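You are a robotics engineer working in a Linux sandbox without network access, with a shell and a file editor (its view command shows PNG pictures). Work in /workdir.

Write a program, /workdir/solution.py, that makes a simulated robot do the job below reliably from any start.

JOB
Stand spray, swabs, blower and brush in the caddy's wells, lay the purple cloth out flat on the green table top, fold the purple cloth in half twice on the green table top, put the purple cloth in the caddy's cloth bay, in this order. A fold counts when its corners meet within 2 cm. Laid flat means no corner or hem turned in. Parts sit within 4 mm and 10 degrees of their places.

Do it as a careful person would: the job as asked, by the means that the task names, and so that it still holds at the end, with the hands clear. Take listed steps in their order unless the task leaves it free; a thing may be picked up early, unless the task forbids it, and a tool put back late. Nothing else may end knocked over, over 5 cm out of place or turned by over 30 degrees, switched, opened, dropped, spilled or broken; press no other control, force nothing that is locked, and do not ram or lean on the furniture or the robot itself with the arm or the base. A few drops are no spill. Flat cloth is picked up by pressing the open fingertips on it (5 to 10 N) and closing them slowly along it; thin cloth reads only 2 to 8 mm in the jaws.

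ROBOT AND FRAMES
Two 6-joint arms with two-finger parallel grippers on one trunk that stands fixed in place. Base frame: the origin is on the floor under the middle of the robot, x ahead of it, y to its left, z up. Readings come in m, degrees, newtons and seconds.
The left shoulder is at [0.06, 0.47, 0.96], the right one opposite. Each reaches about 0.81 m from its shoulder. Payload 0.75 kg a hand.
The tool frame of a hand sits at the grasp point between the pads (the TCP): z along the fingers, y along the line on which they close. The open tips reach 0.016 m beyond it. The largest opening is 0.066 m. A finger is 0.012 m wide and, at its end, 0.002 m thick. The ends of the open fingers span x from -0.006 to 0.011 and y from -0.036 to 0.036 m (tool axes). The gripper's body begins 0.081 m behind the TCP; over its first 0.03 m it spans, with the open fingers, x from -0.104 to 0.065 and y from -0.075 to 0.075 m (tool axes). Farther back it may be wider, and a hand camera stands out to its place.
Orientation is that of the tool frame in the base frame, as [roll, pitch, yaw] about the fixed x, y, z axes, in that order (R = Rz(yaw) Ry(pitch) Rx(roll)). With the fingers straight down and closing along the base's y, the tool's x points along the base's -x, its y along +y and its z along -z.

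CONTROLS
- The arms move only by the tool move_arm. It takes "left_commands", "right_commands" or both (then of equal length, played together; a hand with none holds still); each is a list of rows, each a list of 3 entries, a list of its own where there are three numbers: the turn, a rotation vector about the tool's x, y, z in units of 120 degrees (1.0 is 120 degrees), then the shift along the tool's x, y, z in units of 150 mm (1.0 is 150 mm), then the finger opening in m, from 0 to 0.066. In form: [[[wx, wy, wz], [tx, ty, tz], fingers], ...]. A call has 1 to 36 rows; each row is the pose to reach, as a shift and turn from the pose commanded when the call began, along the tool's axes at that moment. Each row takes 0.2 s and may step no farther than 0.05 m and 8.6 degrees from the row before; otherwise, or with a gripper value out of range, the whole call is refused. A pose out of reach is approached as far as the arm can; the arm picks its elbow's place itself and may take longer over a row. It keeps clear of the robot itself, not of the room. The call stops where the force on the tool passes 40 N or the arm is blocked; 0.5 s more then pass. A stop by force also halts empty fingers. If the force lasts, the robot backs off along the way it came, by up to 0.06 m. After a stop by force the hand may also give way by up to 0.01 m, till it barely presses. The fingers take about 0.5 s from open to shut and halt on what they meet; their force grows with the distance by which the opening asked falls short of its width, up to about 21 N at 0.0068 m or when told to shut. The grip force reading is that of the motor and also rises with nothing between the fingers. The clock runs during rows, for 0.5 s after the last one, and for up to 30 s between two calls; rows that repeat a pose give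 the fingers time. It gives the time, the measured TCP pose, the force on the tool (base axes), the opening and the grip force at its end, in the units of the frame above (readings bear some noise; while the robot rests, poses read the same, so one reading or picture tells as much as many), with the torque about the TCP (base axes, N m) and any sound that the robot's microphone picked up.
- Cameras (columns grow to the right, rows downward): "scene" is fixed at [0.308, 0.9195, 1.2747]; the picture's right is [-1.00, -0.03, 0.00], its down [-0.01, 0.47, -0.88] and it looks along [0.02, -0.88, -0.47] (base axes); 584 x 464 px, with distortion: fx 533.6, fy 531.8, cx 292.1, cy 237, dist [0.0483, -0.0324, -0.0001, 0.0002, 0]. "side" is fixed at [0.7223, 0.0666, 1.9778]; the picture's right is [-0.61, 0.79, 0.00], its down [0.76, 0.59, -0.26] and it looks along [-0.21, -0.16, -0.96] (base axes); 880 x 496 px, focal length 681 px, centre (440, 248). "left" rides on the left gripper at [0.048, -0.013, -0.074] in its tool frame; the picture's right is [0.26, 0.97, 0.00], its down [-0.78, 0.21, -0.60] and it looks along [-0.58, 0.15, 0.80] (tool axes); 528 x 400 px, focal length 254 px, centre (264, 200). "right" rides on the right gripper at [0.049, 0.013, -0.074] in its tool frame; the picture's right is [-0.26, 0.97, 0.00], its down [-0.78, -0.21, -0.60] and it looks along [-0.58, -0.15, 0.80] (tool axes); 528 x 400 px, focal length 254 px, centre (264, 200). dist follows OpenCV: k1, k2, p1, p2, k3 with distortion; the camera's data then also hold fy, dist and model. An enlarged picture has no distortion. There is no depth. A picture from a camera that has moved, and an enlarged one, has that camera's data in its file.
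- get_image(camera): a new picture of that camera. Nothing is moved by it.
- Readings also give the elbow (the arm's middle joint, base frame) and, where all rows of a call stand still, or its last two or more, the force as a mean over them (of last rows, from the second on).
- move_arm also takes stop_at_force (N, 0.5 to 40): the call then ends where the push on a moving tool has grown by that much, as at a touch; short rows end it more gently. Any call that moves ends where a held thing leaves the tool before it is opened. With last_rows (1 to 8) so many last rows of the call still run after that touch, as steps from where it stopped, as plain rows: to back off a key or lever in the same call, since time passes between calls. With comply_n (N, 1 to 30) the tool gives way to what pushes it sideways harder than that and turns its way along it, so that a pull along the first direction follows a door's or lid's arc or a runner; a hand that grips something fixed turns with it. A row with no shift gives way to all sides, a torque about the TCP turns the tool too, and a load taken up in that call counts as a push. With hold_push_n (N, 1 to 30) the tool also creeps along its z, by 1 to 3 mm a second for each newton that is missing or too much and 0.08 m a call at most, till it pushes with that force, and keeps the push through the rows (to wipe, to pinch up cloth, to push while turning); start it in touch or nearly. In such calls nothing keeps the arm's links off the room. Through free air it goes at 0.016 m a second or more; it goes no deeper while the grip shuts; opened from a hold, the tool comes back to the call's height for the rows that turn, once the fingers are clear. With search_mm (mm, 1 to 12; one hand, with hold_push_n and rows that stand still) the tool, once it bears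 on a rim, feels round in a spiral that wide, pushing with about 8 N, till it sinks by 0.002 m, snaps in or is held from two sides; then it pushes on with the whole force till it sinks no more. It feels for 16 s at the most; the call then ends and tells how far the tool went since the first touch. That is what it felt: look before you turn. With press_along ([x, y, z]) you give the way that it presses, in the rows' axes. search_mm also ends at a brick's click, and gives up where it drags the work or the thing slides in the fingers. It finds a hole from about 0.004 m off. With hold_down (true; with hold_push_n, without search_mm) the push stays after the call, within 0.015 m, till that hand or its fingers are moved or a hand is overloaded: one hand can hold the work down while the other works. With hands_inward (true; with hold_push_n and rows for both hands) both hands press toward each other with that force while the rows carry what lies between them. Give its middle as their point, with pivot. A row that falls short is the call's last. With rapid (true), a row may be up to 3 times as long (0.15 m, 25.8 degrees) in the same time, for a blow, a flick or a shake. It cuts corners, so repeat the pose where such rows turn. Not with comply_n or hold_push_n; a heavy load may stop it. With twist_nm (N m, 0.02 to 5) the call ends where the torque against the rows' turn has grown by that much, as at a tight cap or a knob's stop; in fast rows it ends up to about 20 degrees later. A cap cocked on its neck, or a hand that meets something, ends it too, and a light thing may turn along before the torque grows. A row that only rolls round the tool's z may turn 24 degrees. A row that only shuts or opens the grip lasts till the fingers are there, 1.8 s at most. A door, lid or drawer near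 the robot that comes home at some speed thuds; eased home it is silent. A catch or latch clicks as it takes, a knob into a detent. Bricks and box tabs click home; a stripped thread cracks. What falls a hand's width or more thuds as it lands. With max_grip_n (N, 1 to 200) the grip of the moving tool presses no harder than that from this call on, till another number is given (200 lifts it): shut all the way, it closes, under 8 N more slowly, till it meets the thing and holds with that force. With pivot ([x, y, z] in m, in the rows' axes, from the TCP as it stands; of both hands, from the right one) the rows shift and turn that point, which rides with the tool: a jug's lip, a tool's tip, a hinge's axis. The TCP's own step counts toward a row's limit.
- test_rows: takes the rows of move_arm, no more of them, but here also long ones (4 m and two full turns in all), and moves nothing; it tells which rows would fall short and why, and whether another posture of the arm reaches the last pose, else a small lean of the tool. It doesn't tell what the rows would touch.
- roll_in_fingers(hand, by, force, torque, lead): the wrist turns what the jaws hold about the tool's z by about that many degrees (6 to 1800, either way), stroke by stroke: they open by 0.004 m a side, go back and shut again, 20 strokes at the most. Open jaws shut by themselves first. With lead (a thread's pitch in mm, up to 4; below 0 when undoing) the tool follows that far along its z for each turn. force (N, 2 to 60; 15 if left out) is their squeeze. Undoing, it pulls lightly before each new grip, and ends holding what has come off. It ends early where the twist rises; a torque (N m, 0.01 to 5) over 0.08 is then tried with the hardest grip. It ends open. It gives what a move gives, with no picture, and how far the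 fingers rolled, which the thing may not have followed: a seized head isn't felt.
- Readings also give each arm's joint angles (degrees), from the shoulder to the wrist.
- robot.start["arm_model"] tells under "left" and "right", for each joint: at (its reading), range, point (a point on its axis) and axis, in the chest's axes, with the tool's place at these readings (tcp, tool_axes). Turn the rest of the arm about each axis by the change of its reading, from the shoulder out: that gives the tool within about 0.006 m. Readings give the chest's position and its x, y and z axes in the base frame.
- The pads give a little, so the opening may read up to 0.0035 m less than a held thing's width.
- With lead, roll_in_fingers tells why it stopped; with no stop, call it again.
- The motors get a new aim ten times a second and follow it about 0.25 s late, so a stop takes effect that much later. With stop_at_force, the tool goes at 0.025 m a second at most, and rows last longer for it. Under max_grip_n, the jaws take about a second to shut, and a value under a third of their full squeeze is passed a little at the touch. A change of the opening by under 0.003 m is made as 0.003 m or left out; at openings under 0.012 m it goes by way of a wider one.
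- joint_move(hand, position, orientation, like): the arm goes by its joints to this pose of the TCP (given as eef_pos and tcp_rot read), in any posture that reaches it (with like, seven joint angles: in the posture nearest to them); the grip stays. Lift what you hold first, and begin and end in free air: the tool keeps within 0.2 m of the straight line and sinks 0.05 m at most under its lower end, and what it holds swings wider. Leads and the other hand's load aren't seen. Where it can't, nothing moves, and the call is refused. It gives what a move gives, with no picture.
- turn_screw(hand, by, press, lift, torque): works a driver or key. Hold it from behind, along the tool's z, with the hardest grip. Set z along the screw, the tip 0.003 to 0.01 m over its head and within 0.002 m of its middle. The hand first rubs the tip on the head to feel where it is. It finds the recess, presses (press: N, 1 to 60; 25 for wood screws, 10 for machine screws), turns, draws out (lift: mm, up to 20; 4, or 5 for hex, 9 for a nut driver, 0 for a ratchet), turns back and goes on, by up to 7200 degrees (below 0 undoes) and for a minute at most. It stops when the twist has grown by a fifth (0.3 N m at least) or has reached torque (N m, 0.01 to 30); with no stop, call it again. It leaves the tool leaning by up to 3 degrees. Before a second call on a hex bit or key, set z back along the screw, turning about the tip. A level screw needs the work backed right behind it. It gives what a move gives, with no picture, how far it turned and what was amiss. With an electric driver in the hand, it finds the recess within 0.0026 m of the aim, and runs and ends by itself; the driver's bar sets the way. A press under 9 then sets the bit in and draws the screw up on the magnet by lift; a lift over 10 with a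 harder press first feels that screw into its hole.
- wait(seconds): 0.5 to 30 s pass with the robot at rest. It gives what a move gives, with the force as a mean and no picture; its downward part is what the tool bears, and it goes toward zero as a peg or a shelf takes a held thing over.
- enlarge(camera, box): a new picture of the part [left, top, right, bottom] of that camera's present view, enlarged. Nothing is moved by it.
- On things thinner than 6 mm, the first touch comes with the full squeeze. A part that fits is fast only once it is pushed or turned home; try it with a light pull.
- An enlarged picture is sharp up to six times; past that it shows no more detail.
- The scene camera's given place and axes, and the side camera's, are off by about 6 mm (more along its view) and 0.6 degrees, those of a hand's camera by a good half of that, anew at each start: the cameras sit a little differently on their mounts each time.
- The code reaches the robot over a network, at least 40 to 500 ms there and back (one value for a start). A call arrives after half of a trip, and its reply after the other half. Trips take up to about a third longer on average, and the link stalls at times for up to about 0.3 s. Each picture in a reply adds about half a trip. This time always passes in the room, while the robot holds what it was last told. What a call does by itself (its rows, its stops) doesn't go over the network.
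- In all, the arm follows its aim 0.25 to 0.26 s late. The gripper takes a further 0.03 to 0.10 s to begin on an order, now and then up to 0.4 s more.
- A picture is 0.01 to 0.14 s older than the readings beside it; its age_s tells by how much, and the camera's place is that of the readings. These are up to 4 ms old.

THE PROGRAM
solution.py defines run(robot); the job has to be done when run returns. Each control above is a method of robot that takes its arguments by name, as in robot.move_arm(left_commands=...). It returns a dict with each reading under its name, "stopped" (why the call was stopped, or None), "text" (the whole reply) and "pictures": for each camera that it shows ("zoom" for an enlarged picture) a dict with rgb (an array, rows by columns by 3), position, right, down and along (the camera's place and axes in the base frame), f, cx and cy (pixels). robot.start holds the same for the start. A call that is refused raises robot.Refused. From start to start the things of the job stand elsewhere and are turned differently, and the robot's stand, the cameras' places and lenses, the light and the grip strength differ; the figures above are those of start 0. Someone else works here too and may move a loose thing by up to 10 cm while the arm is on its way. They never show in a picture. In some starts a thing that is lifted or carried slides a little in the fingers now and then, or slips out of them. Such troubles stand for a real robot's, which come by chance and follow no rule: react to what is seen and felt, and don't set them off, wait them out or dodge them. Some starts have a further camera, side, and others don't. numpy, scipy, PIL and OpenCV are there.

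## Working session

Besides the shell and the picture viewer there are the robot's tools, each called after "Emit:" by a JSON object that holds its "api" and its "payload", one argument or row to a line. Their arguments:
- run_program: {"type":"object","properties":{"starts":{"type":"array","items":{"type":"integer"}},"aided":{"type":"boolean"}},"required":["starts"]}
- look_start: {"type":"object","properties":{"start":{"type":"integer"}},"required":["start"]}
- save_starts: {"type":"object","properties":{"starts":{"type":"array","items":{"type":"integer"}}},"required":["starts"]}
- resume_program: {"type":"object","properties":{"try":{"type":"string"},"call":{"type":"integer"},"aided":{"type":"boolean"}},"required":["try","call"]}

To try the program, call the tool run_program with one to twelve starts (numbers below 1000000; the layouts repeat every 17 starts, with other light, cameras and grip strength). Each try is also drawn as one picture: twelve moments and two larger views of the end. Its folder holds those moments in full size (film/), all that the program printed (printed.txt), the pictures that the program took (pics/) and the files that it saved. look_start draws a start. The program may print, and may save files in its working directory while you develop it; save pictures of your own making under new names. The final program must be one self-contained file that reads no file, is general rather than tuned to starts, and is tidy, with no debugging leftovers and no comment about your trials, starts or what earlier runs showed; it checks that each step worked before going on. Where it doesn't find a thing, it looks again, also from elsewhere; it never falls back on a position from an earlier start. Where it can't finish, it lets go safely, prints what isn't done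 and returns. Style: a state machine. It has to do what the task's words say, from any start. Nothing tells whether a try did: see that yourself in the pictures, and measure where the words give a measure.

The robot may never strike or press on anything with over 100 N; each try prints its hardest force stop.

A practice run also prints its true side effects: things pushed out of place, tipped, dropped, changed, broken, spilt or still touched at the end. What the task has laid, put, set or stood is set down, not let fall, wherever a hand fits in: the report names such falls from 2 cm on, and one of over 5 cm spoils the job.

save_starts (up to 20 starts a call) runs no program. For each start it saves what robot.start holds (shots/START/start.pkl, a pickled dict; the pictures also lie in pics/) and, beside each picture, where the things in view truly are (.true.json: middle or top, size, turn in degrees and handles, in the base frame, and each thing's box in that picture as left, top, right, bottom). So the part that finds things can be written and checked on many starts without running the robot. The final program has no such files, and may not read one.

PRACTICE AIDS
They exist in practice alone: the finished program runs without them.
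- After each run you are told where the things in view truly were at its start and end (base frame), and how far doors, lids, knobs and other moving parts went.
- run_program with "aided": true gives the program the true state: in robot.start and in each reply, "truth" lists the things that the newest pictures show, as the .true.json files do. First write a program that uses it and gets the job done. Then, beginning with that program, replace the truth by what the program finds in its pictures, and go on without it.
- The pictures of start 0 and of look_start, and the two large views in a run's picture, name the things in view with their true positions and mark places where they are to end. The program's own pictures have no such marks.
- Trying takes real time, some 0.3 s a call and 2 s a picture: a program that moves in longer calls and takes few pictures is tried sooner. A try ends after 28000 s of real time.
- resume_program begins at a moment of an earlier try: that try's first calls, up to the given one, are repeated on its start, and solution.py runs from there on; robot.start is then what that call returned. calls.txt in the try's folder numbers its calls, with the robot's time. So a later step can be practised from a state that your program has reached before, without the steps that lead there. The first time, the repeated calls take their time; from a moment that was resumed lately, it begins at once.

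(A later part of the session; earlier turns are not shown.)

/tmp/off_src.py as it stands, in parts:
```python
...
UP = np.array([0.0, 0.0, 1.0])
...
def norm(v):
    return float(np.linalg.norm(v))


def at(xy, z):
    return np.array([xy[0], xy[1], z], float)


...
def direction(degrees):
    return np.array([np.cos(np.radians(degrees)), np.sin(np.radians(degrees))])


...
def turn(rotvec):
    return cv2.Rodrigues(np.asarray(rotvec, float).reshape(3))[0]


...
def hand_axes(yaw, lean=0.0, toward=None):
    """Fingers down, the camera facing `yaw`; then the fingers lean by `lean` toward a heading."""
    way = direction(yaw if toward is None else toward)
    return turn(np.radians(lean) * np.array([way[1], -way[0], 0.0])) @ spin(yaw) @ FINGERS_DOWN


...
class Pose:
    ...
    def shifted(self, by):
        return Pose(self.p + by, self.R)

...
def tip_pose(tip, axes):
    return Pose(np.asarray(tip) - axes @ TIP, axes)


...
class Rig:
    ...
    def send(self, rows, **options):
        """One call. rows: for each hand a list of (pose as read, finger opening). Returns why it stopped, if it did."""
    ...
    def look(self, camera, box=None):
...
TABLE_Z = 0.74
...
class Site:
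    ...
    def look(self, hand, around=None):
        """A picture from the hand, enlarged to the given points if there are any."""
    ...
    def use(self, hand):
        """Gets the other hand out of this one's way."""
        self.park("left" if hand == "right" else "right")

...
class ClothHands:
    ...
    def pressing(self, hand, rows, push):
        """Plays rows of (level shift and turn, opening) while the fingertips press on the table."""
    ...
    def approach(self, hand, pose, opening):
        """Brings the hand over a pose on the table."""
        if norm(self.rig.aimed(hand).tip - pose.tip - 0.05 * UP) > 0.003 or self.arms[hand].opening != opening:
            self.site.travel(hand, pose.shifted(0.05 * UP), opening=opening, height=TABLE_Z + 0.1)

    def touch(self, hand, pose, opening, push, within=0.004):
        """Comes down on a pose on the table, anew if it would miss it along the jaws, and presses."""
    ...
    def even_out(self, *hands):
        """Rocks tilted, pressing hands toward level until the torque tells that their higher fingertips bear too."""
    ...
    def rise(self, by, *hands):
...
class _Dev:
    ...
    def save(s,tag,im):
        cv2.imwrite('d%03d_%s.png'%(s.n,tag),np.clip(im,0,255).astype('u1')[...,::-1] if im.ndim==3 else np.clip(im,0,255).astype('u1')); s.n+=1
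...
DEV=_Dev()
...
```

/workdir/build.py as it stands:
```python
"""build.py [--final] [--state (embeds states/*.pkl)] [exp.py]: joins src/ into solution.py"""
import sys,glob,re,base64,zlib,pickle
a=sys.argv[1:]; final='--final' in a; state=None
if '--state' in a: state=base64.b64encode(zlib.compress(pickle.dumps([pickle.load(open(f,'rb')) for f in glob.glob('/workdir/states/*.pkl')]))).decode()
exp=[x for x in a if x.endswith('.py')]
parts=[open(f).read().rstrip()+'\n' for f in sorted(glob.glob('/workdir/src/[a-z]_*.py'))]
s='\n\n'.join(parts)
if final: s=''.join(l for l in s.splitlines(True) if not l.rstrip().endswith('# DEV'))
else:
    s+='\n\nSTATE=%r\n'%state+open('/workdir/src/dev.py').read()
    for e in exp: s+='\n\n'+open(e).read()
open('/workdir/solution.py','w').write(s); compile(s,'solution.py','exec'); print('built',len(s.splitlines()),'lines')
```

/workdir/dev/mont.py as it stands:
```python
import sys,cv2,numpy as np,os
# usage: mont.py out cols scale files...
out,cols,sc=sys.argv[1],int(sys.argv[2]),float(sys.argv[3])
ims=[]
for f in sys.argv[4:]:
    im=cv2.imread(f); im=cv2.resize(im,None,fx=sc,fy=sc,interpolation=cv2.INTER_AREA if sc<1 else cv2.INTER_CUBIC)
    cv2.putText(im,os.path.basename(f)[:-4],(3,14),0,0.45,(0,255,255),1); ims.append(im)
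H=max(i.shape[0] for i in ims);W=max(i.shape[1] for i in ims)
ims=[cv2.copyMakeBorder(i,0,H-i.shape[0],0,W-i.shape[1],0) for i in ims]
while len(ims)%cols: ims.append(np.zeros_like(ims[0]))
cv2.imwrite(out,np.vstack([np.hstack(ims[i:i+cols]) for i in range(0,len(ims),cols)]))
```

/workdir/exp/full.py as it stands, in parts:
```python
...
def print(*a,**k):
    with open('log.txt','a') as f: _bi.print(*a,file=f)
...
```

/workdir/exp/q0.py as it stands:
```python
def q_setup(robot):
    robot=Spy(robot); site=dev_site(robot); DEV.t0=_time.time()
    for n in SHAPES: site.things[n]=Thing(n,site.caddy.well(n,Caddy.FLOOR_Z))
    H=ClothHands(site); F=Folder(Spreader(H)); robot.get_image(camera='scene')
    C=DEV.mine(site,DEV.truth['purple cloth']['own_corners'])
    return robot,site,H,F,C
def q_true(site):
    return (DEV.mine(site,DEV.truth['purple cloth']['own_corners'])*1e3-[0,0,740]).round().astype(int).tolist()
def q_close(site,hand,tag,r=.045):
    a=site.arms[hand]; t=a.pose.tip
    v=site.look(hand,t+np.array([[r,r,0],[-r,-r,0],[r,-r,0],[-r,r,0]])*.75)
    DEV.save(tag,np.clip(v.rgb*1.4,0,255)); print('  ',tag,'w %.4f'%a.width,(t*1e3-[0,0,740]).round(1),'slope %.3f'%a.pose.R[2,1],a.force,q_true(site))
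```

```bash
cd /workdir; cat > exp/q7.py <<'EOF'
def run(robot):
    print('clock',_time.strftime('%H:%M:%S'))
    robot,site,H,F,C=q_setup(robot); arm=site.arms['right']; site.use('right')
    def true(tag):
        robot.get_image(camera='scene'); C=np.array(q_true(site)); print(tag,C.tolist(),'P',max(round(norm(a-b)) for a,b in itertools.combinations(C,2)),'real %.1f'%((_time.time()-DEV.t0)/60)); return C/1e3
    def close(tag,c):
        v=site.look('right',at(c,.745)+np.array([[1,1,0],[-1,-1,0],[1,-1,0],[-1,1,0]])*.04); DEV.save(tag,np.clip(v.rgb*1.4,0,255))
    C=true('start'); top=C[C[:,2].argmax()][:2]; out=direction(-45)
    for dwell in (0,20):
        place=top-.004*out; R=hand_axes(-45)
        H.approach('right',tip_pose(at(place-.03*out,TABLE_Z),R),0.); close('before',top)
        H.touch('right',tip_pose(at(place-.03*out,TABLE_Z),turn(.03*np.cross(at(direction(-45),0),UP))@hand_axes(45)),0.,6)
        H.pressing('right',[(out*w/2,w) for w in (.012,.022,.03,.03)],6); true(' flat')
        if dwell: robot.wait(seconds=dwell); true(' held')
        H.rise(.04,'right'); C=true('dwell %d'%dwell); top=C[C[:,2].argmax()][:2]
    close('after',top)
    # evening: outer finger comes in along x, inner one pins
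    for way,depth in ((0,.016),(-90,.012)):
        o=direction(way); s=direction(-90-way); tip=np.array([C[:,0].max(),C[:,1].min()])
        place=tip-.012*s+(.008-.03)*o
        H.touch('right',tip_pose(at(place,TABLE_Z),turn(-.06*np.cross(at(o,0),UP))@hand_axes(way+90)),.06,5,.002); H.even_out('right'); true(' pressed')
        w=.06-.008-depth
        site.rig.send({'right':[(arm.aim.shifted(at(-o,0)*(.06-x)/2),x) for x in np.linspace(.06,w,6)[1:]]}); true(' pushed'); close('pushed',tip)
        H.rise(.04,'right'); C=true('evened %d'%way); close('evened',tip)
    print('clock',_time.strftime('%H:%M:%S'))
EOF
python build.py --state exp/q0.py exp/q7.py
```

```text
built 2989 lines
```

Emit:
{"api": "resume_program", "payload": {
  "try": "069_start11",
  "call": 293,
  "aided": true
}}

```text
start 11: the program ran to its end; ended at 601 s after 56 calls; force stops 0; side effects: cc cloth is still touched; picture: runs/091_start11/film.png
truly, at the start (base frame, m): blue spray bottle middle [0.338, 0.325, 0.79], turned -48.0 degrees; white swab pot middle [0.332, 0.181, 0.777], turned 66.0 degrees; red dust blower middle [0.379, -0.07, 0.794], turned -85.0 degrees; dusting brush middle [0.318, 0.401, 0.793], turned 159.0 degrees; purple cloth middle [0.555, -0.207, 0.755], its own corners [[0.555, -0.087, 0.741], [0.498, -0.162, 0.741], [0.531, -0.348, 0.745], [0.63, -0.185, 0.741]], 26% lying open; green table top top [0.536, -0.108, 0.74], turned 90.0 degrees; caddy's cloth bay top [0.5, 0.126, 0.744], turned -90.0 degrees; yellow cleaning caddy middle [0.5, 0.19, 0.753], turned -90.0 degrees
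truly, at the end (base frame, m): blue spray bottle middle [0.578, 0.324, 0.794], turned -112.0 degrees; white swab pot middle [0.528, 0.324, 0.781], turned 91.0 degrees; red dust blower middle [0.471, 0.324, 0.798], turned -46.0 degrees; dusting brush middle [0.422, 0.324, 0.797], turned 151.0 degrees; purple cloth middle [0.441, -0.1, 0.744], its own corners [[0.509, -0.159, 0.778], [0.508, -0.172, 0.747], [0.513, -0.163, 0.755], [0.492, -0.166, 0.773]], 26% lying open; green table top top [0.536, -0.108, 0.74], turned 90.0 degrees; caddy's cloth bay top [0.501, 0.125, 0.744], turned -90.0 degrees; yellow cleaning caddy middle [0.501, 0.19, 0.753], turned -90.0 degrees
clock 15:00:03
start [[508, -165, 2], [495, -166, 1], [510, -163, 1], [495, -163, 14]] P 20 real 0.0
 flat [[514, -164, 2], [501, -166, 1], [515, -162, 1], [501, -163, 14]] P 19 real 0.4
dwell 0 [[514, -164, 2], [501, -166, 2], [515, -162, 1], [501, -165, 14]] P 19 real 0.5
 flat [[519, -165, 1], [503, -167, 1], [517, -163, 1], [503, -164, 15]] P 21 real 0.9
 held [[520, -165, 1], [504, -167, 1], [518, -163, 1], [504, -164, 15]] P 21 real 2.9
dwell 20 [[517, -166, 2], [504, -168, 2], [518, -164, 1], [504, -167, 15]] P 20 real 3.0
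      level right 0.0305 [0.01 0.11 0.26 0.72]
 pressed [[517, -166, 2], [504, -168, 2], [518, -164, 1], [503, -167, 18]] P 23 real 3.4
 pushed [[503, -166, 6], [501, -166, 8], [495, -159, 8], [498, -165, 30]] P 25 real 3.6
evened 0 [[518, -167, 8], [507, -168, 5], [512, -160, 8], [504, -167, 18]] P 17 real 3.7
      level right 0.0357 [0.07 0.11 0.19 0.34 0.3  0.46]
 pressed [[518, -167, 9], [507, -168, 6], [512, -160, 8], [504, -166, 18]] P 17 real 4.2
 pushed [[518, -160, 11], [507, -159, 9], [510, -157, 13], [504, -161, 21]] P 17 real 4.4
evened -90 [[506, -156, 38], [506, -169, 7], [511, -160, 15], [490, -163, 33]] P 34 real 4.5
clock 15:04:38
```

```bash
cd /workdir; python dev/mont.py dev/m.png 4 1 runs/091_start11/d*.png; ls runs/091_start11/*.png; python -c "
import cv2;im=cv2.imread('dev/m.png');print(im.shape)"
```

```text
runs/091_start11/d000_before.png
runs/091_start11/d001_before.png
runs/091_start11/d002_after.png
runs/091_start11/d003_pushed.png
runs/091_start11/d004_evened.png
runs/091_start11/d005_pushed.png
runs/091_start11/d006_evened.png
runs/091_start11/film.png
(800, 2112, 3)
```

View /workdir/dev/m.png

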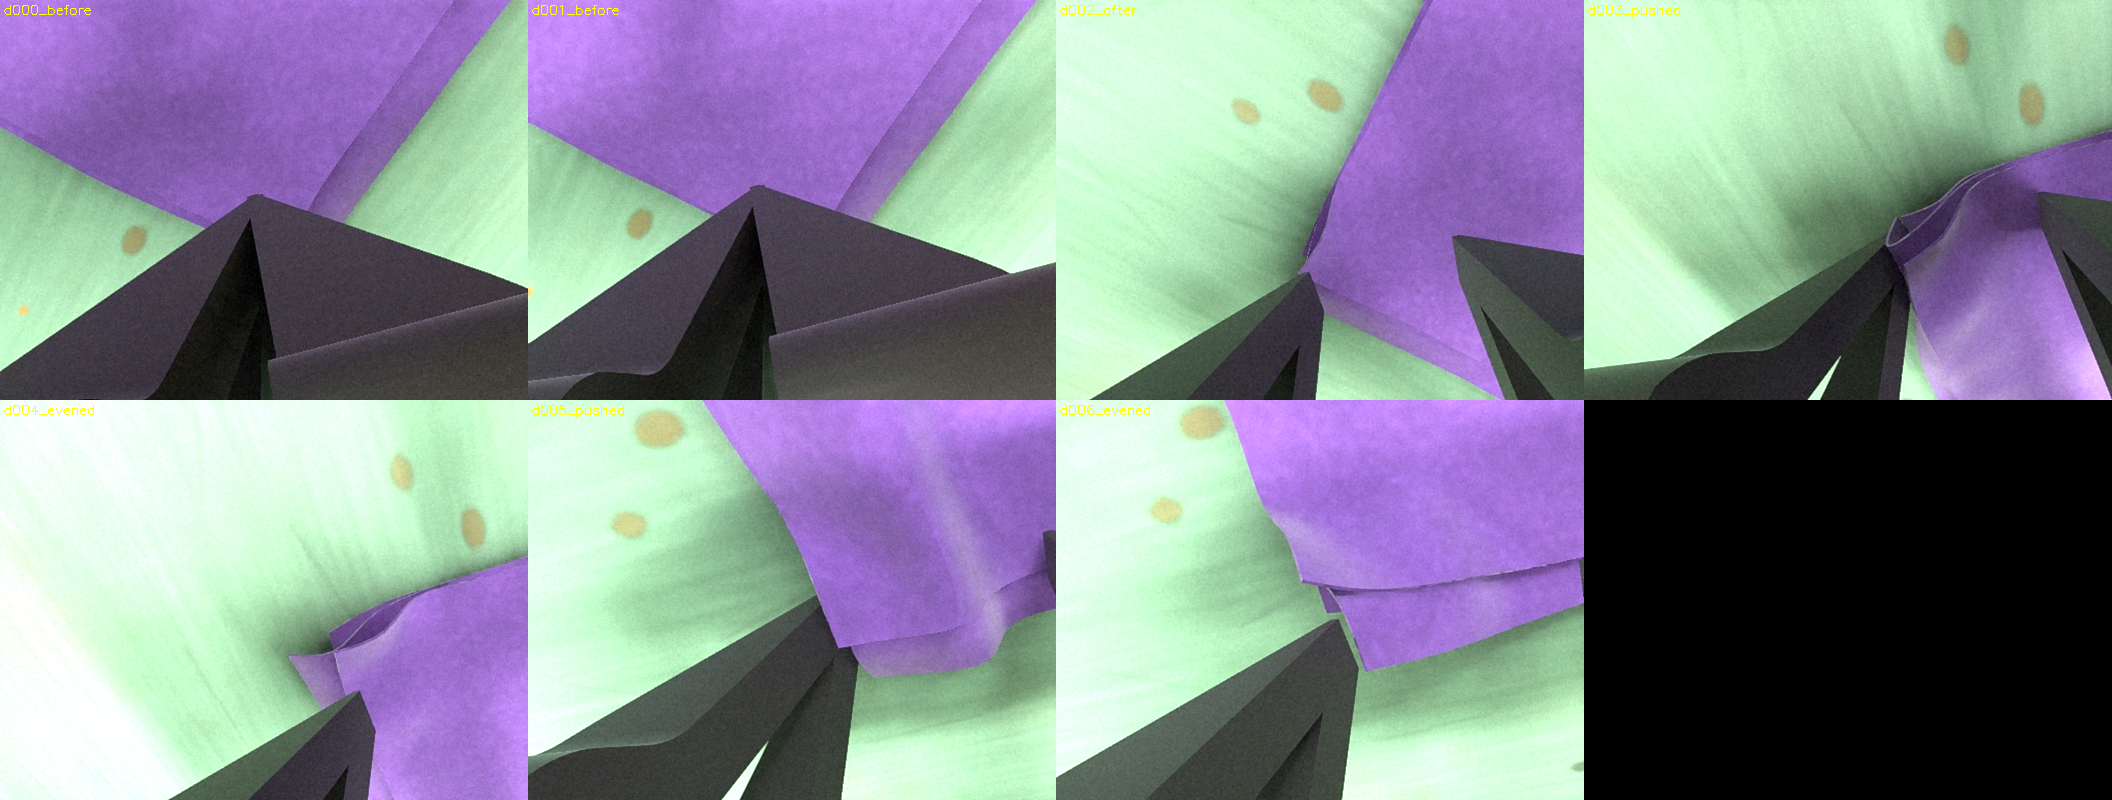

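```bash
cd /workdir; cat > exp/q7.py <<'EOF'
def run(robot):
    robot,site,H,F,C=q_setup(robot); arm=site.arms['right']; site.use('right')
    def true(tag):
        robot.get_image(camera='scene'); C=np.array(q_true(site)); print(tag,C.tolist(),'P',max(round(norm(a-b)) for a,b in itertools.combinations(C,2)),'real %.1f'%((_time.time()-DEV.t0)/60)); return C/1e3
    def close(tag,c):
        v=site.look('right',at(c,.745)+np.array([[1,1,0],[-1,-1,0],[1,-1,0],[-1,1,0]])*.04); DEV.save(tag,np.clip(v.rgb*1.4,0,255))
    C=true('start'); top=C[C[:,2].argmax()][:2]; out=direction(-45)
    for dwell in (0,8):
        H.touch('right',tip_pose(at(top-.03*out,TABLE_Z),turn(.02*np.cross(at(out,0),UP))@hand_axes(45)),0.,6)
        H.pressing('right',[(out*w/2,w) for w in (.012,.022,.03,.03)],6); true(' 30')
        for w in (.036,.042): H.pressing('right',[(out*(w-arm.opening)/2,w)],6); true(' %d'%(w*1e3))
        close('flat',top)
        if dwell: robot.wait(seconds=dwell); true(' held')
        H.rise(.04,'right'); C=true('dwell %d'%dwell); top=C[3][:2]; close('after',top)
EOF
python build.py --state exp/q0.py exp/q7.py
```

```text
built 2978 lines
```

Emit:
{"api": "resume_program", "payload": {
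  "try": "069_start11",
  "call": 293,
  "aided": true
}}

```text
start 11: the program ran to its end; ended at 555 s after 32 calls; force stops 0; side effects: none; picture: runs/092_start11/film.png
truly, at the start (base frame, m): blue spray bottle middle [0.338, 0.325, 0.79], turned -48.0 degrees; white swab pot middle [0.332, 0.181, 0.777], turned 66.0 degrees; red dust blower middle [0.379, -0.07, 0.794], turned -85.0 degrees; dusting brush middle [0.318, 0.401, 0.793], turned 159.0 degrees; purple cloth middle [0.555, -0.207, 0.755], its own corners [[0.555, -0.087, 0.741], [0.498, -0.162, 0.741], [0.531, -0.348, 0.745], [0.63, -0.185, 0.741]], 26% lying open; green table top top [0.536, -0.108, 0.74], turned 90.0 degrees; caddy's cloth bay top [0.5, 0.126, 0.744], turned -90.0 degrees; yellow cleaning caddy middle [0.5, 0.19, 0.753], turned -90.0 degrees
truly, at the end (base frame, m): blue spray bottle middle [0.578, 0.324, 0.794], turned -112.0 degrees; white swab pot middle [0.528, 0.324, 0.781], turned 91.0 degrees; red dust blower middle [0.471, 0.324, 0.798], turned -46.0 degrees; dusting brush middle [0.422, 0.324, 0.797], turned 151.0 degrees; purple cloth middle [0.464, -0.126, 0.743], its own corners [[0.548, -0.194, 0.742], [0.536, -0.197, 0.742], [0.548, -0.192, 0.741], [0.535, -0.196, 0.754]], 26% lying open; green table top top [0.536, -0.108, 0.74], turned 90.0 degrees; caddy's cloth bay top [0.501, 0.125, 0.744], turned -90.0 degrees; yellow cleaning caddy middle [0.501, 0.19, 0.753], turned -90.0 degrees
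start [[508, -165, 2], [495, -166, 1], [510, -163, 1], [495, -163, 14]] P 20 real 0.0
 30 [[515, -171, 1], [502, -172, 1], [516, -168, 0], [500, -169, 16]] P 23 real 0.4
 36 [[520, -172, 1], [503, -173, 1], [518, -169, 0], [503, -170, 15]] P 22 real 0.5
 42 [[523, -174, 1], [505, -175, 1], [520, -171, 0], [510, -176, 3]] P 18 real 0.7
dwell 0 [[521, -176, 2], [507, -178, 1], [521, -174, 1], [507, -177, 13]] P 19 real 0.8
 30 [[536, -182, 2], [523, -184, 2], [536, -179, 1], [522, -180, 19]] P 23 real 1.2
 36 [[541, -186, 2], [528, -188, 2], [541, -183, 1], [527, -183, 19]] P 23 real 1.3
 42 [[544, -189, 2], [531, -191, 2], [544, -185, 1], [530, -187, 18]] P 22 real 1.5
 held [[545, -189, 2], [532, -191, 2], [545, -186, 1], [531, -187, 19]] P 23 real 2.4
dwell 8 [[546, -191, 2], [534, -194, 2], [546, -189, 1], [533, -193, 14]] P 19 real 2.6
```

```bash
cd /workdir; for r in runs/084* runs/077*; do echo "$(basename $r) $(grep -h VARIANT $r/log.txt): $(grep -hE '^ +pinch (left|right)' $r/log.txt | awk '{printf "%d ", $NF*10000}')"; done; cat runs/08[0-3]_start11/printed.txt runs/08[5-8]_start11/printed.txt | grep -v "^ *level" | cut -c1-330 | head -70
```

```text
084_start17 VARIANT 0.032 0.022: 11 28 20 
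084_start18 VARIANT 0.04 0.022: 28 18 21 21 18 63 18 18 42 21 
084_start19 VARIANT 0.032 0.022: 19 19 19 22 22 16 16 19 16 2 22 16 
084_start20 VARIANT 0.04 0.022: 22 19 
084_start21 VARIANT 0.032 0.03: 
084_start22 VARIANT 0.032 0.03: 23 21 21 10 16 21 18 21 21 
084_start23 VARIANT 0.04 0.03: 17 19 22 23 
084_start25 VARIANT 0.04 0.022: 14 34 20 23 
084_start27 VARIANT 0.04 0.022: 0 18 15 
084_start29 VARIANT 0.032 0.03: 0 22 4 18 
084_start30 VARIANT 0.04 0.03: 16 81 19 23 
084_start31 VARIANT 0.04 0.03: 22 19 19 15 15 19 15 15 22 22 19 19 19 15 19 19 
077_start17 : 18 22 23 16 32 14 22 34 
077_start18 : 23 23 21 18 
077_start19 : 19 23 16 22 
077_start20 : 19 19 
077_start21 : 19 23 17 17 19 19 17 31 34 
077_start22 : 18 21 0 18 16 18 21 18 21 
077_start23 : 22 20 17 14 19 23 20 20 19 17 19 19 19 19 
077_start25 : 17 17 17 10 10 17 17 17 17 34 17 17 0 0 0 17 0 17 
077_start27 : 18 30 18 20 22 20 25 18 20 25 
077_start29 : 18 18 18 18 0 28 22 18 25 18 14 
077_start30 : 23 27 23 14 19 27 22 16 19 16 16 19 19 
077_start31 : 22 19 19 19 0 0 0 19 15 22 68 19 22 
{'gap': 0.044} [[304, -166, 2], [611, -150, 2], [624, -147, 1], [306, -163, 1]]
      miss left [-1.  -0.4  0.1] 0.004
      miss right [ 1.7 -1.8  1. ] 0.001
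      miss right [2.3 2.5 2. ] -0.005
      miss right [ 0.   1.3 -0.6] 0.001
[(array([ 1.4, -1.6,  6.1]), -88.2820691064658), (array([2.7, 0.6, 4.4]), -88.2820691064658)]
   w15 w 0.0146 [ 465.3 -135.     4.2] slope 0.003 [-1.8 -0.7 11.3] [[324, -170, 2], [595, -150, 2], [607, -150, 1], [322, -165, 1]]
      hover [-1.8  2.1  0.1] [-2.7 -1.9  0.9]
      hover [-1.8  2.4  0.5] [-2.5 -1.5  2.2]
      hover [-0.4  1.5  3.2] [-2.3 -1.4  2.3]
   shut w 0.0024 [ 463.7 -136.2    7.1] slope -0.020 [-5.3 -3.1  2.1] [[332, -174, 1], [577, -161, 1], [605, -152, 1], [318, -159, 1]]
[0.0023, 0.0024]
   up w 0.0024 [ 458.9 -136.9   13.4] slope -0.039 [ 2.4  3.5 -6.1] [[329, -174, 1], [573, -161, 1], [601, -152, 1], [316, -159, 1]]
  snap 3 up [[0.44, -0.186, 0.785], [0.468, -0.168, 0.78], [0.467, -0.165, 0.759], [0.444, -0.161, 0.76]] 0.07 0.922 {}
   widths [0.0023, 0.0024]
  snap 4 down [[0.329, -0.185, 0.741], [0.332, -0.172, 0.741], [0.315, -0.171, 0.741], [0.311, -0.165, 0.743]] 0.23 0.783 {}
  snap 5 end [[0.33, -0.185, 0.741], [0.332, -0.172, 0.741], [0.315, -0.171, 0.741], [0.312, -0.165, 0.743]] 0.27 0.765 {}
[[328, -183, 1], [330, -170, 1], [313, -169, 1], [310, -163, 3]] [7, 13, 17, 21, 21, 27]
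real 3.8
{'gap': 0.044, 'steps': [0.029, 0.015, 'h', 0.0115, 0.008, 0.005, 0.0018]} [[304, -166, 2], [611, -150, 2], [624, -147, 1], [306, -163, 1]]
      miss left [-0.4 -0.7  1. ] 0.001
      miss right [ 3.2 -0.9  1.5] -0.004
      miss right [0.9 2.2 1.2] -0.004
down w [0.0438, 0.044] F [0.1, 0.5] z [np.float64(6.0), np.float64(4.2)] near T/B [0 0 0] [0 0 0] far [-1  1  0] [0 0 0] top 0.754
0.029 w [0.0291, 0.0273] F [1.0, 2.1] z [np.float64(6.0), np.float64(4.4)] near T/B [ 8 -2  0] [ 7 -1  0] far [-10  -1   0] [-10  -4   0] top 0.756
0.015 w [0.0143, 0.015] F [0.1, 0.0] z [np.float64(6.1), np.float64(4.6)] near T/B [18 -2 -1] [9 2 0] far [-16   0   0] [-18  -5   0] top 0.759
      hover [-1.5  3.2  0.3] [-1.2 -0.6  0.3]
      hover [-1.7  3.7  0.9] [-2.1 -1.   1.3]
      hover [0.1 2.3 4.5] [0.7 1.1 5.4]
h w [0.0146, 0.0152] F [0.1, 0.0] z [np.float64(10.6), np.float64(10.0)] near T/B [16 -2 -1] [7 3 0] far [-16   1   0] [-18  -4   0] top 0.762
0.0115 w [0.0116, 0.0112] F [0.0, 0.0] z [np.float64(10.5), np.float64(10.4)] near T/B [16 -2 -1] [7 3 0] far [-16   1   0] [-18  -4   0] top 0.762
0.008 w [0.0083, 0.0084] F [0.1, 0.0] z [np.float64(10.4), np.float64(10.3)] near T/B [15 -1 -1] [7 3 0] far [-16   1   0] [-18  -4   0] top 0.762
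0.005 w [0.0042, 0.0042] F [0.6, 0.0] z [np.float64(10.0), np.float64(10.3)] near T/B [15 -1 -1] [7 3 0] far [-16   1   0] [-18  -4   0] top 0.761
0.0018 w [0.0022, 0.0022] F [32.1, 2.7] z [np.float64(9.8), np.float64(10.2)] near T/B [15 -1 -1] [7 3 0] far [-16   1   0] [-18  -4   0] top 0.761
up2 w [0.0022, 0.0022] F [31.8, 2.5] z [np.float64(13.3), np.float64(17.0)] near T/B [14 -1 -1] [5 3 0] far [-18   5   0] [-19   1   0] top 0.769
up8 w [0.0022, 0.0022] F [32.3, 2.7] z [np.float64(71.2), np.float64(77.4)] near T/B [40  1 -1] [32  5  0] far [-53   1   0] [-54  -4   0] top 0.828
up16 w [0.0022, 0.0022] F [31.6, 2.4] z [np.float64(150.6), np.float64(156.6)] near T/B [131   0   8] [123  24   0] far [-140   -5   15] [-136   14    0] top 0.906
real 3.3
{'gap': 0.052, 'steps': [0.036, 0.022, 0.0151, 'h', 0.0105, 0.0062, 0.0019]} [[304, -166, 2], [611, -150, 2], [624, -147, 1], [306, -163, 1]]
      miss left [-1.6 -1.3  0.1] 0.001
      miss right [ 1.  -2.1 -0.7] 0.001
down w [0.0518, 0.052] F [0.1, 0.2] z [6.1, 4.4] near T/B [0 0 0] [0 0 0] far [-1  0  0] [0 0 0] top 0.754
0.036 w [0.0364, 0.0355] F [0.0, 0.1] z [6.2, 4.4] near T/B [10 -1  0] [10 -2  0] far [-9  0  0] [-10  -2   0] top 0.758
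0.022 w [0.0217, 0.0219] F [0.1, 0.0] z [6.2, 4.4] near T/B [17 -2  0] [17 -3  0] far [-16   2   0] [-16  -1   0] top 0.759
0.0151 w [0.0152, 0.0135] F [0.1, 2.5] z [6.2, 4.4] near T/B [18  0  0] [18 -1  0] far [-18   0   0] [-17  -2   0] top 0.758
      hover [-1.1  2.4  0.1] [-1.1 -1.4  0.4]
      hover [-1.2  2.5  1.3] [-1.2 -0.9  2.2]
      hover [0.4 1.6 3.8] [-1.  -0.8  2.2]
h w [0.0154, 0.0161] F [0.0, 0.0] z [9.9, 6.6] near T/B [17  0  0] [17  0  0] far [-18   0   0] [-17  -2   0] top 0.761
0.0105 w [0.0104, 0.011] F [5.1, 2.8] z [10.2, 6.7] near T/B [17  4  0] [16  3  0] far [-18   0   0] [-16  -2   0] top 0.762
0.0062 w [0.0072, 0.008] F [11.5, 26.1] z [10.5, 6.7] near T/B [19  2  0] [19  1  0] far [-18   3   0] [-16   2   0] top 0.761
0.0019 w [0.0053, 0.008] F [20.5, 25.9] z [11.0, 6.8] near T/B [20  3  0] [19  2  0] far [-16  11   0] [-14  10   0] top 0.763
up2 w [0.0029, 0.008] F [6.1, 26.5] z [15.4, 14.0] near T/B [18  6  0] [17  5  0] far [-21  14   0] [-18  14   0] top 0.767
  snap 0 up [[0.441, -0.164, 0.774], [0.474, -0.148, 0.77], [0.498, -0.074, 0.741], [0.413, -0.083, 0.741]] 0.1 0.922 {}
   widths [0.0029, 0.008]
  snap 1 down [[0.317, -0.167, 0.741], [0.312, -0.148, 0.741], [0.257, -0.047, 0.739], [0.261, -0.055, 0.75]] 0.29 0.781 {}
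  snap 2 end [[0.317, -0.167, 0.741], [0.312, -0.148, 0.741], [0.257, -0.047, 0.739], [0.26, -0.056, 0.75]] 0.32 0.766 {}
[[315, -165, 1], [310, -146, 1], [255, -45, -1], [258, -54, 10]] [15, 20, 106, 115, 125, 134]
real 4.1
{'gap': 0.06, 'steps': [0.046, 0.032, 0.018, 'h', 0.012, 0.006, 0], 'close': (0.046, 0.032, 0.018, 0)} [[304, -166, 2], [611, -150, 2], [624, -147, 1], [306, -163, 1]]
[(-88.2820691064658, np.float64(29.999999999999996)), (-88.2820691064658, np.float64(10.000000000000012))]
      miss left [ 1.1 -1.6  3.2] -0.009
      miss right [ 0.7 -0.4  0.1] 0.006
down w [0.0598, 0.06] F [0.1, 0.0] z [6.1, 4.2] near T/B [0 0 0] [0 0 0] far [-1  0  0] [0 0 0] top 0.754
0.046 w [0.0461, 0.0456] F [0.1, 0.1] z [6.2, 4.3] near T/B [8 1 0] [9 0 0] far [-9  0  0] [-9 -1  0] top 0.759
   w0.046 w 0.0456 [ 460.9 -128.7    4.3] slope -0.001 [-4.7 -4.2 10.4] [[312, -165, 2], [602, -150, 2], [615, -148, 1], [315, -163, 1]]
0.032 w [0.0321, 0.0316] F [0.0, 0.1] z [6.1, 4.1] near T/B [15  1  0] [15  0  0] far [-16   0   0] [-16  -1   0] top 0.764
   w0.032 w 0.0316 [ 460.3 -128.9    4.1] slope -0.003 [-4.4 -4.   8.5] [[319, -165, 2], [595, -150, 2], [608, -148, 1], [321, -163, 1]]
0.018 w [0.0181, 0.0179] F [0.0, 0.5] z [6.0, 4.1] near T/B [21  2  0] [21  1  0] far [-22   1   0] [-23  -1   0] top 0.766
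   w0.018 w 0.0179 [ 461.2 -128.7    4.1] slope 0.001 [ 2.2  1.3 10.2] [[325, -164, 2], [589, -149, 2], [601, -148, 1], [327, -162, 1]]
```

```bash
cd /workdir; cat dev/t_spread.py dev/off.py; cat src/c_survey.py
```

```text
import sys; sys.path.insert(0,'/workdir/dev')
from fake import *
import time
def square(site,o,ang=0,S=.303):
    fp=Footprint.__new__(Footprint); c=o+np.array([S/2,-S/2]); half=.25
    fp.cell=.001; fp.origin=c-half; g=np.arange(500)*.001; P=np.stack(np.broadcast_arrays(fp.origin[0]+g[None],fp.origin[1]+g[:,None]),-1)-c
    fp.mask=(abs(P@direction(ang))<S/2)&(abs(P@direction(ang+90))<S/2); fp.layers=np.float32([fp.mask]*2); fp.seen=np.ones((2,500,500),bool); fp.pictures=[np.ones((500,500,3),'f')*100]*2
    contour=max(cv2.findContours(np.uint8(fp.mask),cv2.RETR_EXTERNAL,cv2.CHAIN_APPROX_NONE)[0],key=len); fp.outline=fp.evenly(fp.origin+contour[:,0]*.001); fp.middle=c; fp.found=True; fp.area=S*S; fp.known=fp.seen[0]
    return fp
def layout(k):
    site=off_site('/workdir/states/%d.pkl'%{14:12,6:12,1:4}.get(k,k))
    d={14:(-.05,0),6:(0,-.05),1:(0,-.05)}.get(k,(0,0))
    site.table.low=site.table.low+d; site.table.high=site.table.high+d; site.caddy=Caddy(*(site.caddy.place+[*d,0]))
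    for n in SHAPES: site.things[n]=Thing(n,site.caddy.well(n,Caddy.FLOOR_Z))
    return site
if __name__=='__main__':
  for k in map(int,sys.argv[2:]):
   for ang in eval(sys.argv[1]):
    site=layout(k); fake(site,False); H=ClothHands(site); S=Spreader(H); H.stretch=lambda:.225; H.middle=np.zeros(2)
    print('==== layout',k,ang,site.table.low,site.caddy.place); t=time.time()
    o=np.array([S.edge+.03+.13*np.sin(np.radians(abs(ang))),S.wall-.03-.14*np.sin(np.radians(abs(ang)))]); done=[]
    sh,lay,un=S.shift,S.lay,H.unpinch
    def shift(c,m): sh(c,m); done.append(m)
    def lay2(*a): lay(*a); done.append(None)
    def un2(h,o): a=H.arms[h]; print('   un',h,a.pose.tip.round(3),'yaw %.0f lean %.0f'%(lean_and_yaw(a.pose.R)[1],np.degrees(norm(lean_and_yaw(a.pose.R)[0])))); un(h,o)
    S.shift,S.lay,H.unpinch=shift,lay2,un2; H.slide=lambda h,by,t=0:print('   slide',h,by,t,H.arms[h].pose.tip.round(3),'yaw %.0f'%lean_and_yaw(H.arms[h].pose.R)[1])
    try:
        for _ in range(4):
            S.open_out(square(site,o,ang))
            if done[-1] is None: break
            o=o+done[-1][:2]; ang+=done[-1][2]
    except Trouble as e: print('TROUBLE',e)
    print('cpu %.1f'%(time.time()-t))
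"""offline helpers: from off import *; site=off_site('runs/X')"""
import sys,glob,pickle,os
sys.path.insert(0,'/workdir')
src='\n\n'.join(open(f).read() for f in sorted(glob.glob('/workdir/src/[a-z]_*.py')))+'\nSTATE=None\n'+open('/workdir/src/dev.py').read()
open('/tmp/off_src.py','w').write(src)
exec(compile(src,'/tmp/off_src.py','exec'))
def off_site(path):
    S=pickle.load(open(path if path.endswith('.pkl') else path+'/state.pkl','rb'))
    for h in HANDS: S['start']['pictures'][h]['rgb']=np.zeros((400,528,3),'u1')
    class _R: start=S['start']
    rig=Rig(_R); site=Site(rig)
    for h,a in rig.arms.items():
        a.errors=S['errors'][h]; site.fingers[h]=np.unpackbits(S['fingers'][h])[:400*528].reshape(400,528)>0
    site.balance=S.get('balance',site.balance); site.caddy=Caddy(*S['caddy']); site.table=Table.__new__(Table); site.table.low,site.table.high=S['table']
    return site
def off_foot(files):
    views=[load_view(f) for f in files]
    rough=Footprint(views[:1],[.45,-.2],.42,cell=.003)
    reach=np.linalg.norm(rough.outline-rough.middle,axis=1).max()+.025
    return Footprint(views,rough.middle,reach+.02),views
# ------------------------------------------------------------------ getting to know the place

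# points on the outside of a gripper, tool frame
HAND_BODY = np.array([[x, y, z] for x, y, z in
                      [(0.065, 0.0, -0.075), (0.03, 0.075, -0.081), (0.03, -0.075, -0.081), (-0.04, 0.075, -0.081),
                       (-0.04, -0.075, -0.081), (-0.104, 0.03, -0.081), (-0.104, -0.03, -0.081),
                       (-0.14, 0.03, -0.14), (-0.14, -0.03, -0.14), (-0.11, 0.0, -0.2), (0.04, 0.0, -0.14),
                       (0.04, 0.0, -0.2)]])


@functools.lru_cache(64)
def hand_skin(opening):
    """Points all over the fingers and the lower side of a gripper, tool frame."""
    back = np.linspace(0, 0.097, 9)
    fingers = [np.c_[x, side * y, 0.016 - back] for side in (-1, 1)
               for x in (-0.006 - 0.15 * back, 0.011 + 0.15 * back)
               for y in (opening / 2 + 0 * back, opening / 2 + 0.003 + 0.36 * back)]
    rail = [(x, y, -0.081) for x in np.linspace(-0.04, 0.03, 5) for y in np.linspace(-0.075, 0.075, 11)]
    bracket = [(x, y, -0.081) for x in np.linspace(-0.104, -0.055, 4) for y in np.linspace(-0.03, 0.03, 5)]
    camera = [(x, y, -0.068) for x in (0.04, 0.055, 0.068) for y in np.linspace(-0.036, 0.036, 5)]
    return np.concatenate(fingers + [rail, bracket, camera, HAND_BODY])


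class Site:
    """What is known of the place, and the free moves within it."""

    SAFE_Z = TABLE_Z + 0.19
    STAND_X, STAND_Z = 0.18, 0.833      # the front and the top of the plate that the arms stand on

    def __init__(self, rig):
        self.rig, self.arms = rig, rig.arms
        self.caddy = self.table = None
        self.plain = {hand: View(rig.start["pictures"][hand]) for hand in HANDS}
        self.fingers = {}
        self.views = []
        self.things = {}
        self.balance = {hand: np.ones(3, np.float32) for hand in HANDS}

    def look(self, hand, around=None):
        """A picture from the hand, enlarged to the given points if there are any."""
        arm = self.arms[hand]
        box = None
        if around is not None:
            pixels = self.plain[hand].placed(arm.camera(arm.q, arm.read @ arm.mount)).project(around)
            size = np.array(self.plain[hand].rgb.shape[1::-1])
            half = np.clip((np.ptp(pixels, axis=0) / size).max(), 0.2, 1.0) * size / 2
            middle = np.clip((pixels.min(0) + pixels.max(0)) / 2, half, size - half)
            box = np.r_[middle - half, middle + half]
        view = self.rig.look(hand, box)
        view.balance = self.balance[hand]
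        if hand in self.fingers:
            fingers = np.uint8(self.fingers[hand])
            if view.width < OPEN - 0.003:
                cv2.fillConvexPoly(fingers, cv2.convexHull(cv2.findNonZero(fingers)), 1)
            scale = view.f / self.plain[hand].f
            shift = view.centre - scale * self.plain[hand].centre
            view.hidden = cv2.warpAffine(fingers, np.c_[scale * np.eye(2), shift],
                                         view.rgb.shape[1::-1], flags=cv2.INTER_NEAREST) > 0
        return view

    def clear_of_walls(self, pose, gap=0.015):
        body = pose.point(HAND_BODY)
        if self.table is None:
            return body[:, 0].max() < self.caddy.pose.p[0] + 0.22
        return body[:, 0].max() < self.table.high[0] - gap and body[:, 1].min() > self.table.low[1] + gap

    def clear_of_stand(self, pose, opening, gap=0.01):
        body = pose.point(hand_skin(opening))
        return bool(np.all((body[:, 0] > self.STAND_X + gap) | (body[:, 2] > self.STAND_Z + gap)))

    def reaches(self, hand, pose, margin):
        """Whether the arm gets to the pose, with the back of its elbow off the side wall."""
        q = self.arms[hand].posture(pose, margin)
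        if q is None or self.table is None:
            return q is not None
        joints = self.arms[hand].chain(q)[1]
        return joints[2, 1] - 0.11 * unit((joints[4] - joints[2])[:2])[1] > self.table.low[1] + 0.02

    def allows(self, hand, *poses, opening=OPEN, margin=3.0):
        return all(self.clear_of_walls(pose) and self.clear_of_stand(pose, opening) and self.reaches(hand, pose, margin)
                   for pose in poses)

    def room(self, points, but=None):
        """How far the points keep from the caddy and from the things."""
        local = self.caddy.pose.local(points)
        tray = np.linalg.norm(np.maximum(abs(local) - [*Caddy.HALF, Caddy.INSERT_Z], 0), axis=1).min()
        return min([tray] + [thing.gap(points) for name, thing in self.things.items() if name != but])

    def move(self, hand, *poses, **options):
        stopped = self.rig.go(hand, *poses, **options)
        if stopped:
            raise Trouble(f"the {hand} hand was stopped on its way ({stopped})")
        arm = self.arms[hand]
        if norm(arm.read.p - arm.aim.p) > 0.035:
            arm.aim = arm.read
            raise Trouble(f"the {hand} hand did not get where it was sent")

    def unwind(self, hand):
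        """Raises a hand whose wrist has flipped over, and turns the wrist back."""
        arm = self.arms[hand]
        if abs(arm.q[3]) > np.radians(100) or arm.q[4] < 0:
            DEV.show("   !! unwind", hand, np.degrees(arm.q).round())  # DEV
            rises = np.arange(0.03, self.SAFE_Z + 0.08 - arm.pose.tip[2], 0.03)
            if len(rises):
                self.rig.send({hand: [(arm.drawn_in(arm.aim.shifted(by * UP)), arm.opening) for by in rises]})
            bearing = arm.bearing(arm.pose.p)
            self.rig.unwind(hand, tip_pose(at(arm.shoulder[:2] + 0.42 * direction(bearing), TABLE_Z + 0.32), hand_axes(bearing)))

    def travel(self, hand, pose, opening=None, height=SAFE_Z, step=0.045):
        """Goes to the pose, by way of a safe height."""
        self.unwind(hand)
        arm, here = self.arms[hand], self.rig.aimed(hand)
        way = []
        if norm(here.tip[:2] - pose.tip[:2]) > 0.03:
            for end in (here, pose):
                if end.tip[2] < height - 0.01:
                    way.append(arm.drawn_in(end.shifted(UP * (height - end.tip[2]))))
        self.move(hand, *way, pose, opening=opening, step=step)

    def park(self, hand):
        tip = [0.33, 0.44 * np.sign(self.arms[hand].shoulder[1]), TABLE_Z + 0.3]
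        if norm(self.arms[hand].pose.tip - tip) > 0.03:
            self.travel(hand, tip_pose(tip, hand_axes(0)), opening=OPEN)

    def use(self, hand):
        """Gets the other hand out of this one's way."""
        self.park("left" if hand == "right" else "right")

    def viewpoint(self, hand, target, yaw, lean, distance):
        """A pose from which the hand's camera shows the target beyond the fingertips."""
        axes = hand_axes(yaw, lean)
        line = unit([-0.3, 0.0, 1.0])
        return Pose(target - axes @ (self.arms[hand].mount.p + distance * line), axes)

    def survey(self):
        """Finds caddy and table, and learns from the caddy how far off the arms' readings are."""
        self.caddy = self.find_caddy()
        sightings, corners = [], {}
        for hand in HANDS:
            self.use(hand)
            views = []
            for pose in self.caddy_viewpoints(hand):
                self.travel(hand, pose)
                views.append(self.look(hand))
            fingers = finger_pixels(views)
            self.fingers[hand] = ndimage.binary_dilation(fingers, iterations=3)
            corners[hand] = (views[0], finger_corners(self.arms[hand], views[0], fingers))
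            green = np.median(np.concatenate([view.rgb[is_green(view.rgb)] for view in views]), axis=0)
            self.balance[hand] = np.float32(TABLE_TINT / green)
            for view in views:
                view.hidden, view.balance = self.fingers[hand], self.balance[hand]
            if hand == "left":
                self.caddy = Caddy.search(views) or self.caddy
            fits = [fit for fit in (self.caddy.align(v, Caddy.WELLS) for v in views) if fit]
            if len(fits) < 4:
                raise Trouble(f"the {hand} camera did not see the caddy well")
            sightings += fits
            self.views += views
        self.caddy = calibrate(self.arms, self.caddy, sightings, corners)
        self.refresh_views()
        fits = [fit for fit in (self.caddy.align(v, Caddy.WELLS, rough=False) for v in self.views) if fit]
        self.caddy = calibrate(self.arms, self.caddy, fits, corners)
        self.refresh_views()
        DEV.show("calib", len(sightings), len(fits), self.caddy.place)  # DEV
        DEV.show("calib miss", np.array([np.median(abs(m(v.placed(v.arm.camera(v.q, v.read)), self.caddy))) for v, m in fits]))  # DEV
        for tip, yaw in (([0.3, -0.25, 0.36], 10), ([0.3, -0.38, 0.36], -40)):
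            self.travel("right", tip_pose(np.add(tip, UP * TABLE_Z), hand_axes(yaw)))
            self.views.append(self.look("right"))
        self.table = Table(self.views, self.caddy)
        [DEV.view("survey", v) for v in self.views]  # DEV
        DEV.show("table", self.table.low, self.table.high)  # DEV

    def refresh_views(self):
        for view in self.views:
            view.pose = view.arm.camera(view.q, view.read)

    def find_caddy(self):
        caddy = Caddy.search(list(self.plain.values()))
        if caddy is None:
            for hand in HANDS:
                self.park(hand)
            height, width = self.rig.start["pictures"]["scene"]["rgb"].shape[:2]
            caddy = Caddy.search([self.rig.look("scene", (0, 0, width, height))])
        if caddy is None:
            raise Trouble("the caddy was not found")
        return caddy

    def caddy_viewpoints(self, hand):
        """Poses from which the hand sees the caddy, as different from each other as they can be."""
        arm, poses = self.arms[hand], []
        target = self.caddy.pose.p
        for swing in range(-80, 81, 20):
            for lean in (-15, 0, 15, 30, 45):
                for distance in (0.29, 0.35, 0.42, 0.5):
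                    pose = self.viewpoint(hand, target, arm.bearing(target) + swing, lean, distance)
                    if (pose.tip[2] > self.SAFE_Z - 0.02 and pose.p[0] > 0.27 and abs(pose.p[1]) < 0.4
                            and pose.p[1] * np.sign(arm.shoulder[1]) > -0.12 and self.allows(hand, pose)):
                        poses.append(pose)
        if len(poses) < 5:
            raise Trouble(f"the {hand} hand cannot get a view of the caddy")
        angles = np.array([arm.solve(pose) for pose in poses]) * [2, 2, 2, 1.5, 1.5, 0.7]
        chosen = [int(np.argmax(np.linalg.norm(angles - angles.mean(0), axis=1)))]
        while len(chosen) < min(8, len(poses)):
            chosen.append(int(np.linalg.norm(angles[:, None] - angles[chosen], axis=2).min(1).argmax()))
        return [poses[i] for i in sorted(chosen)]
```

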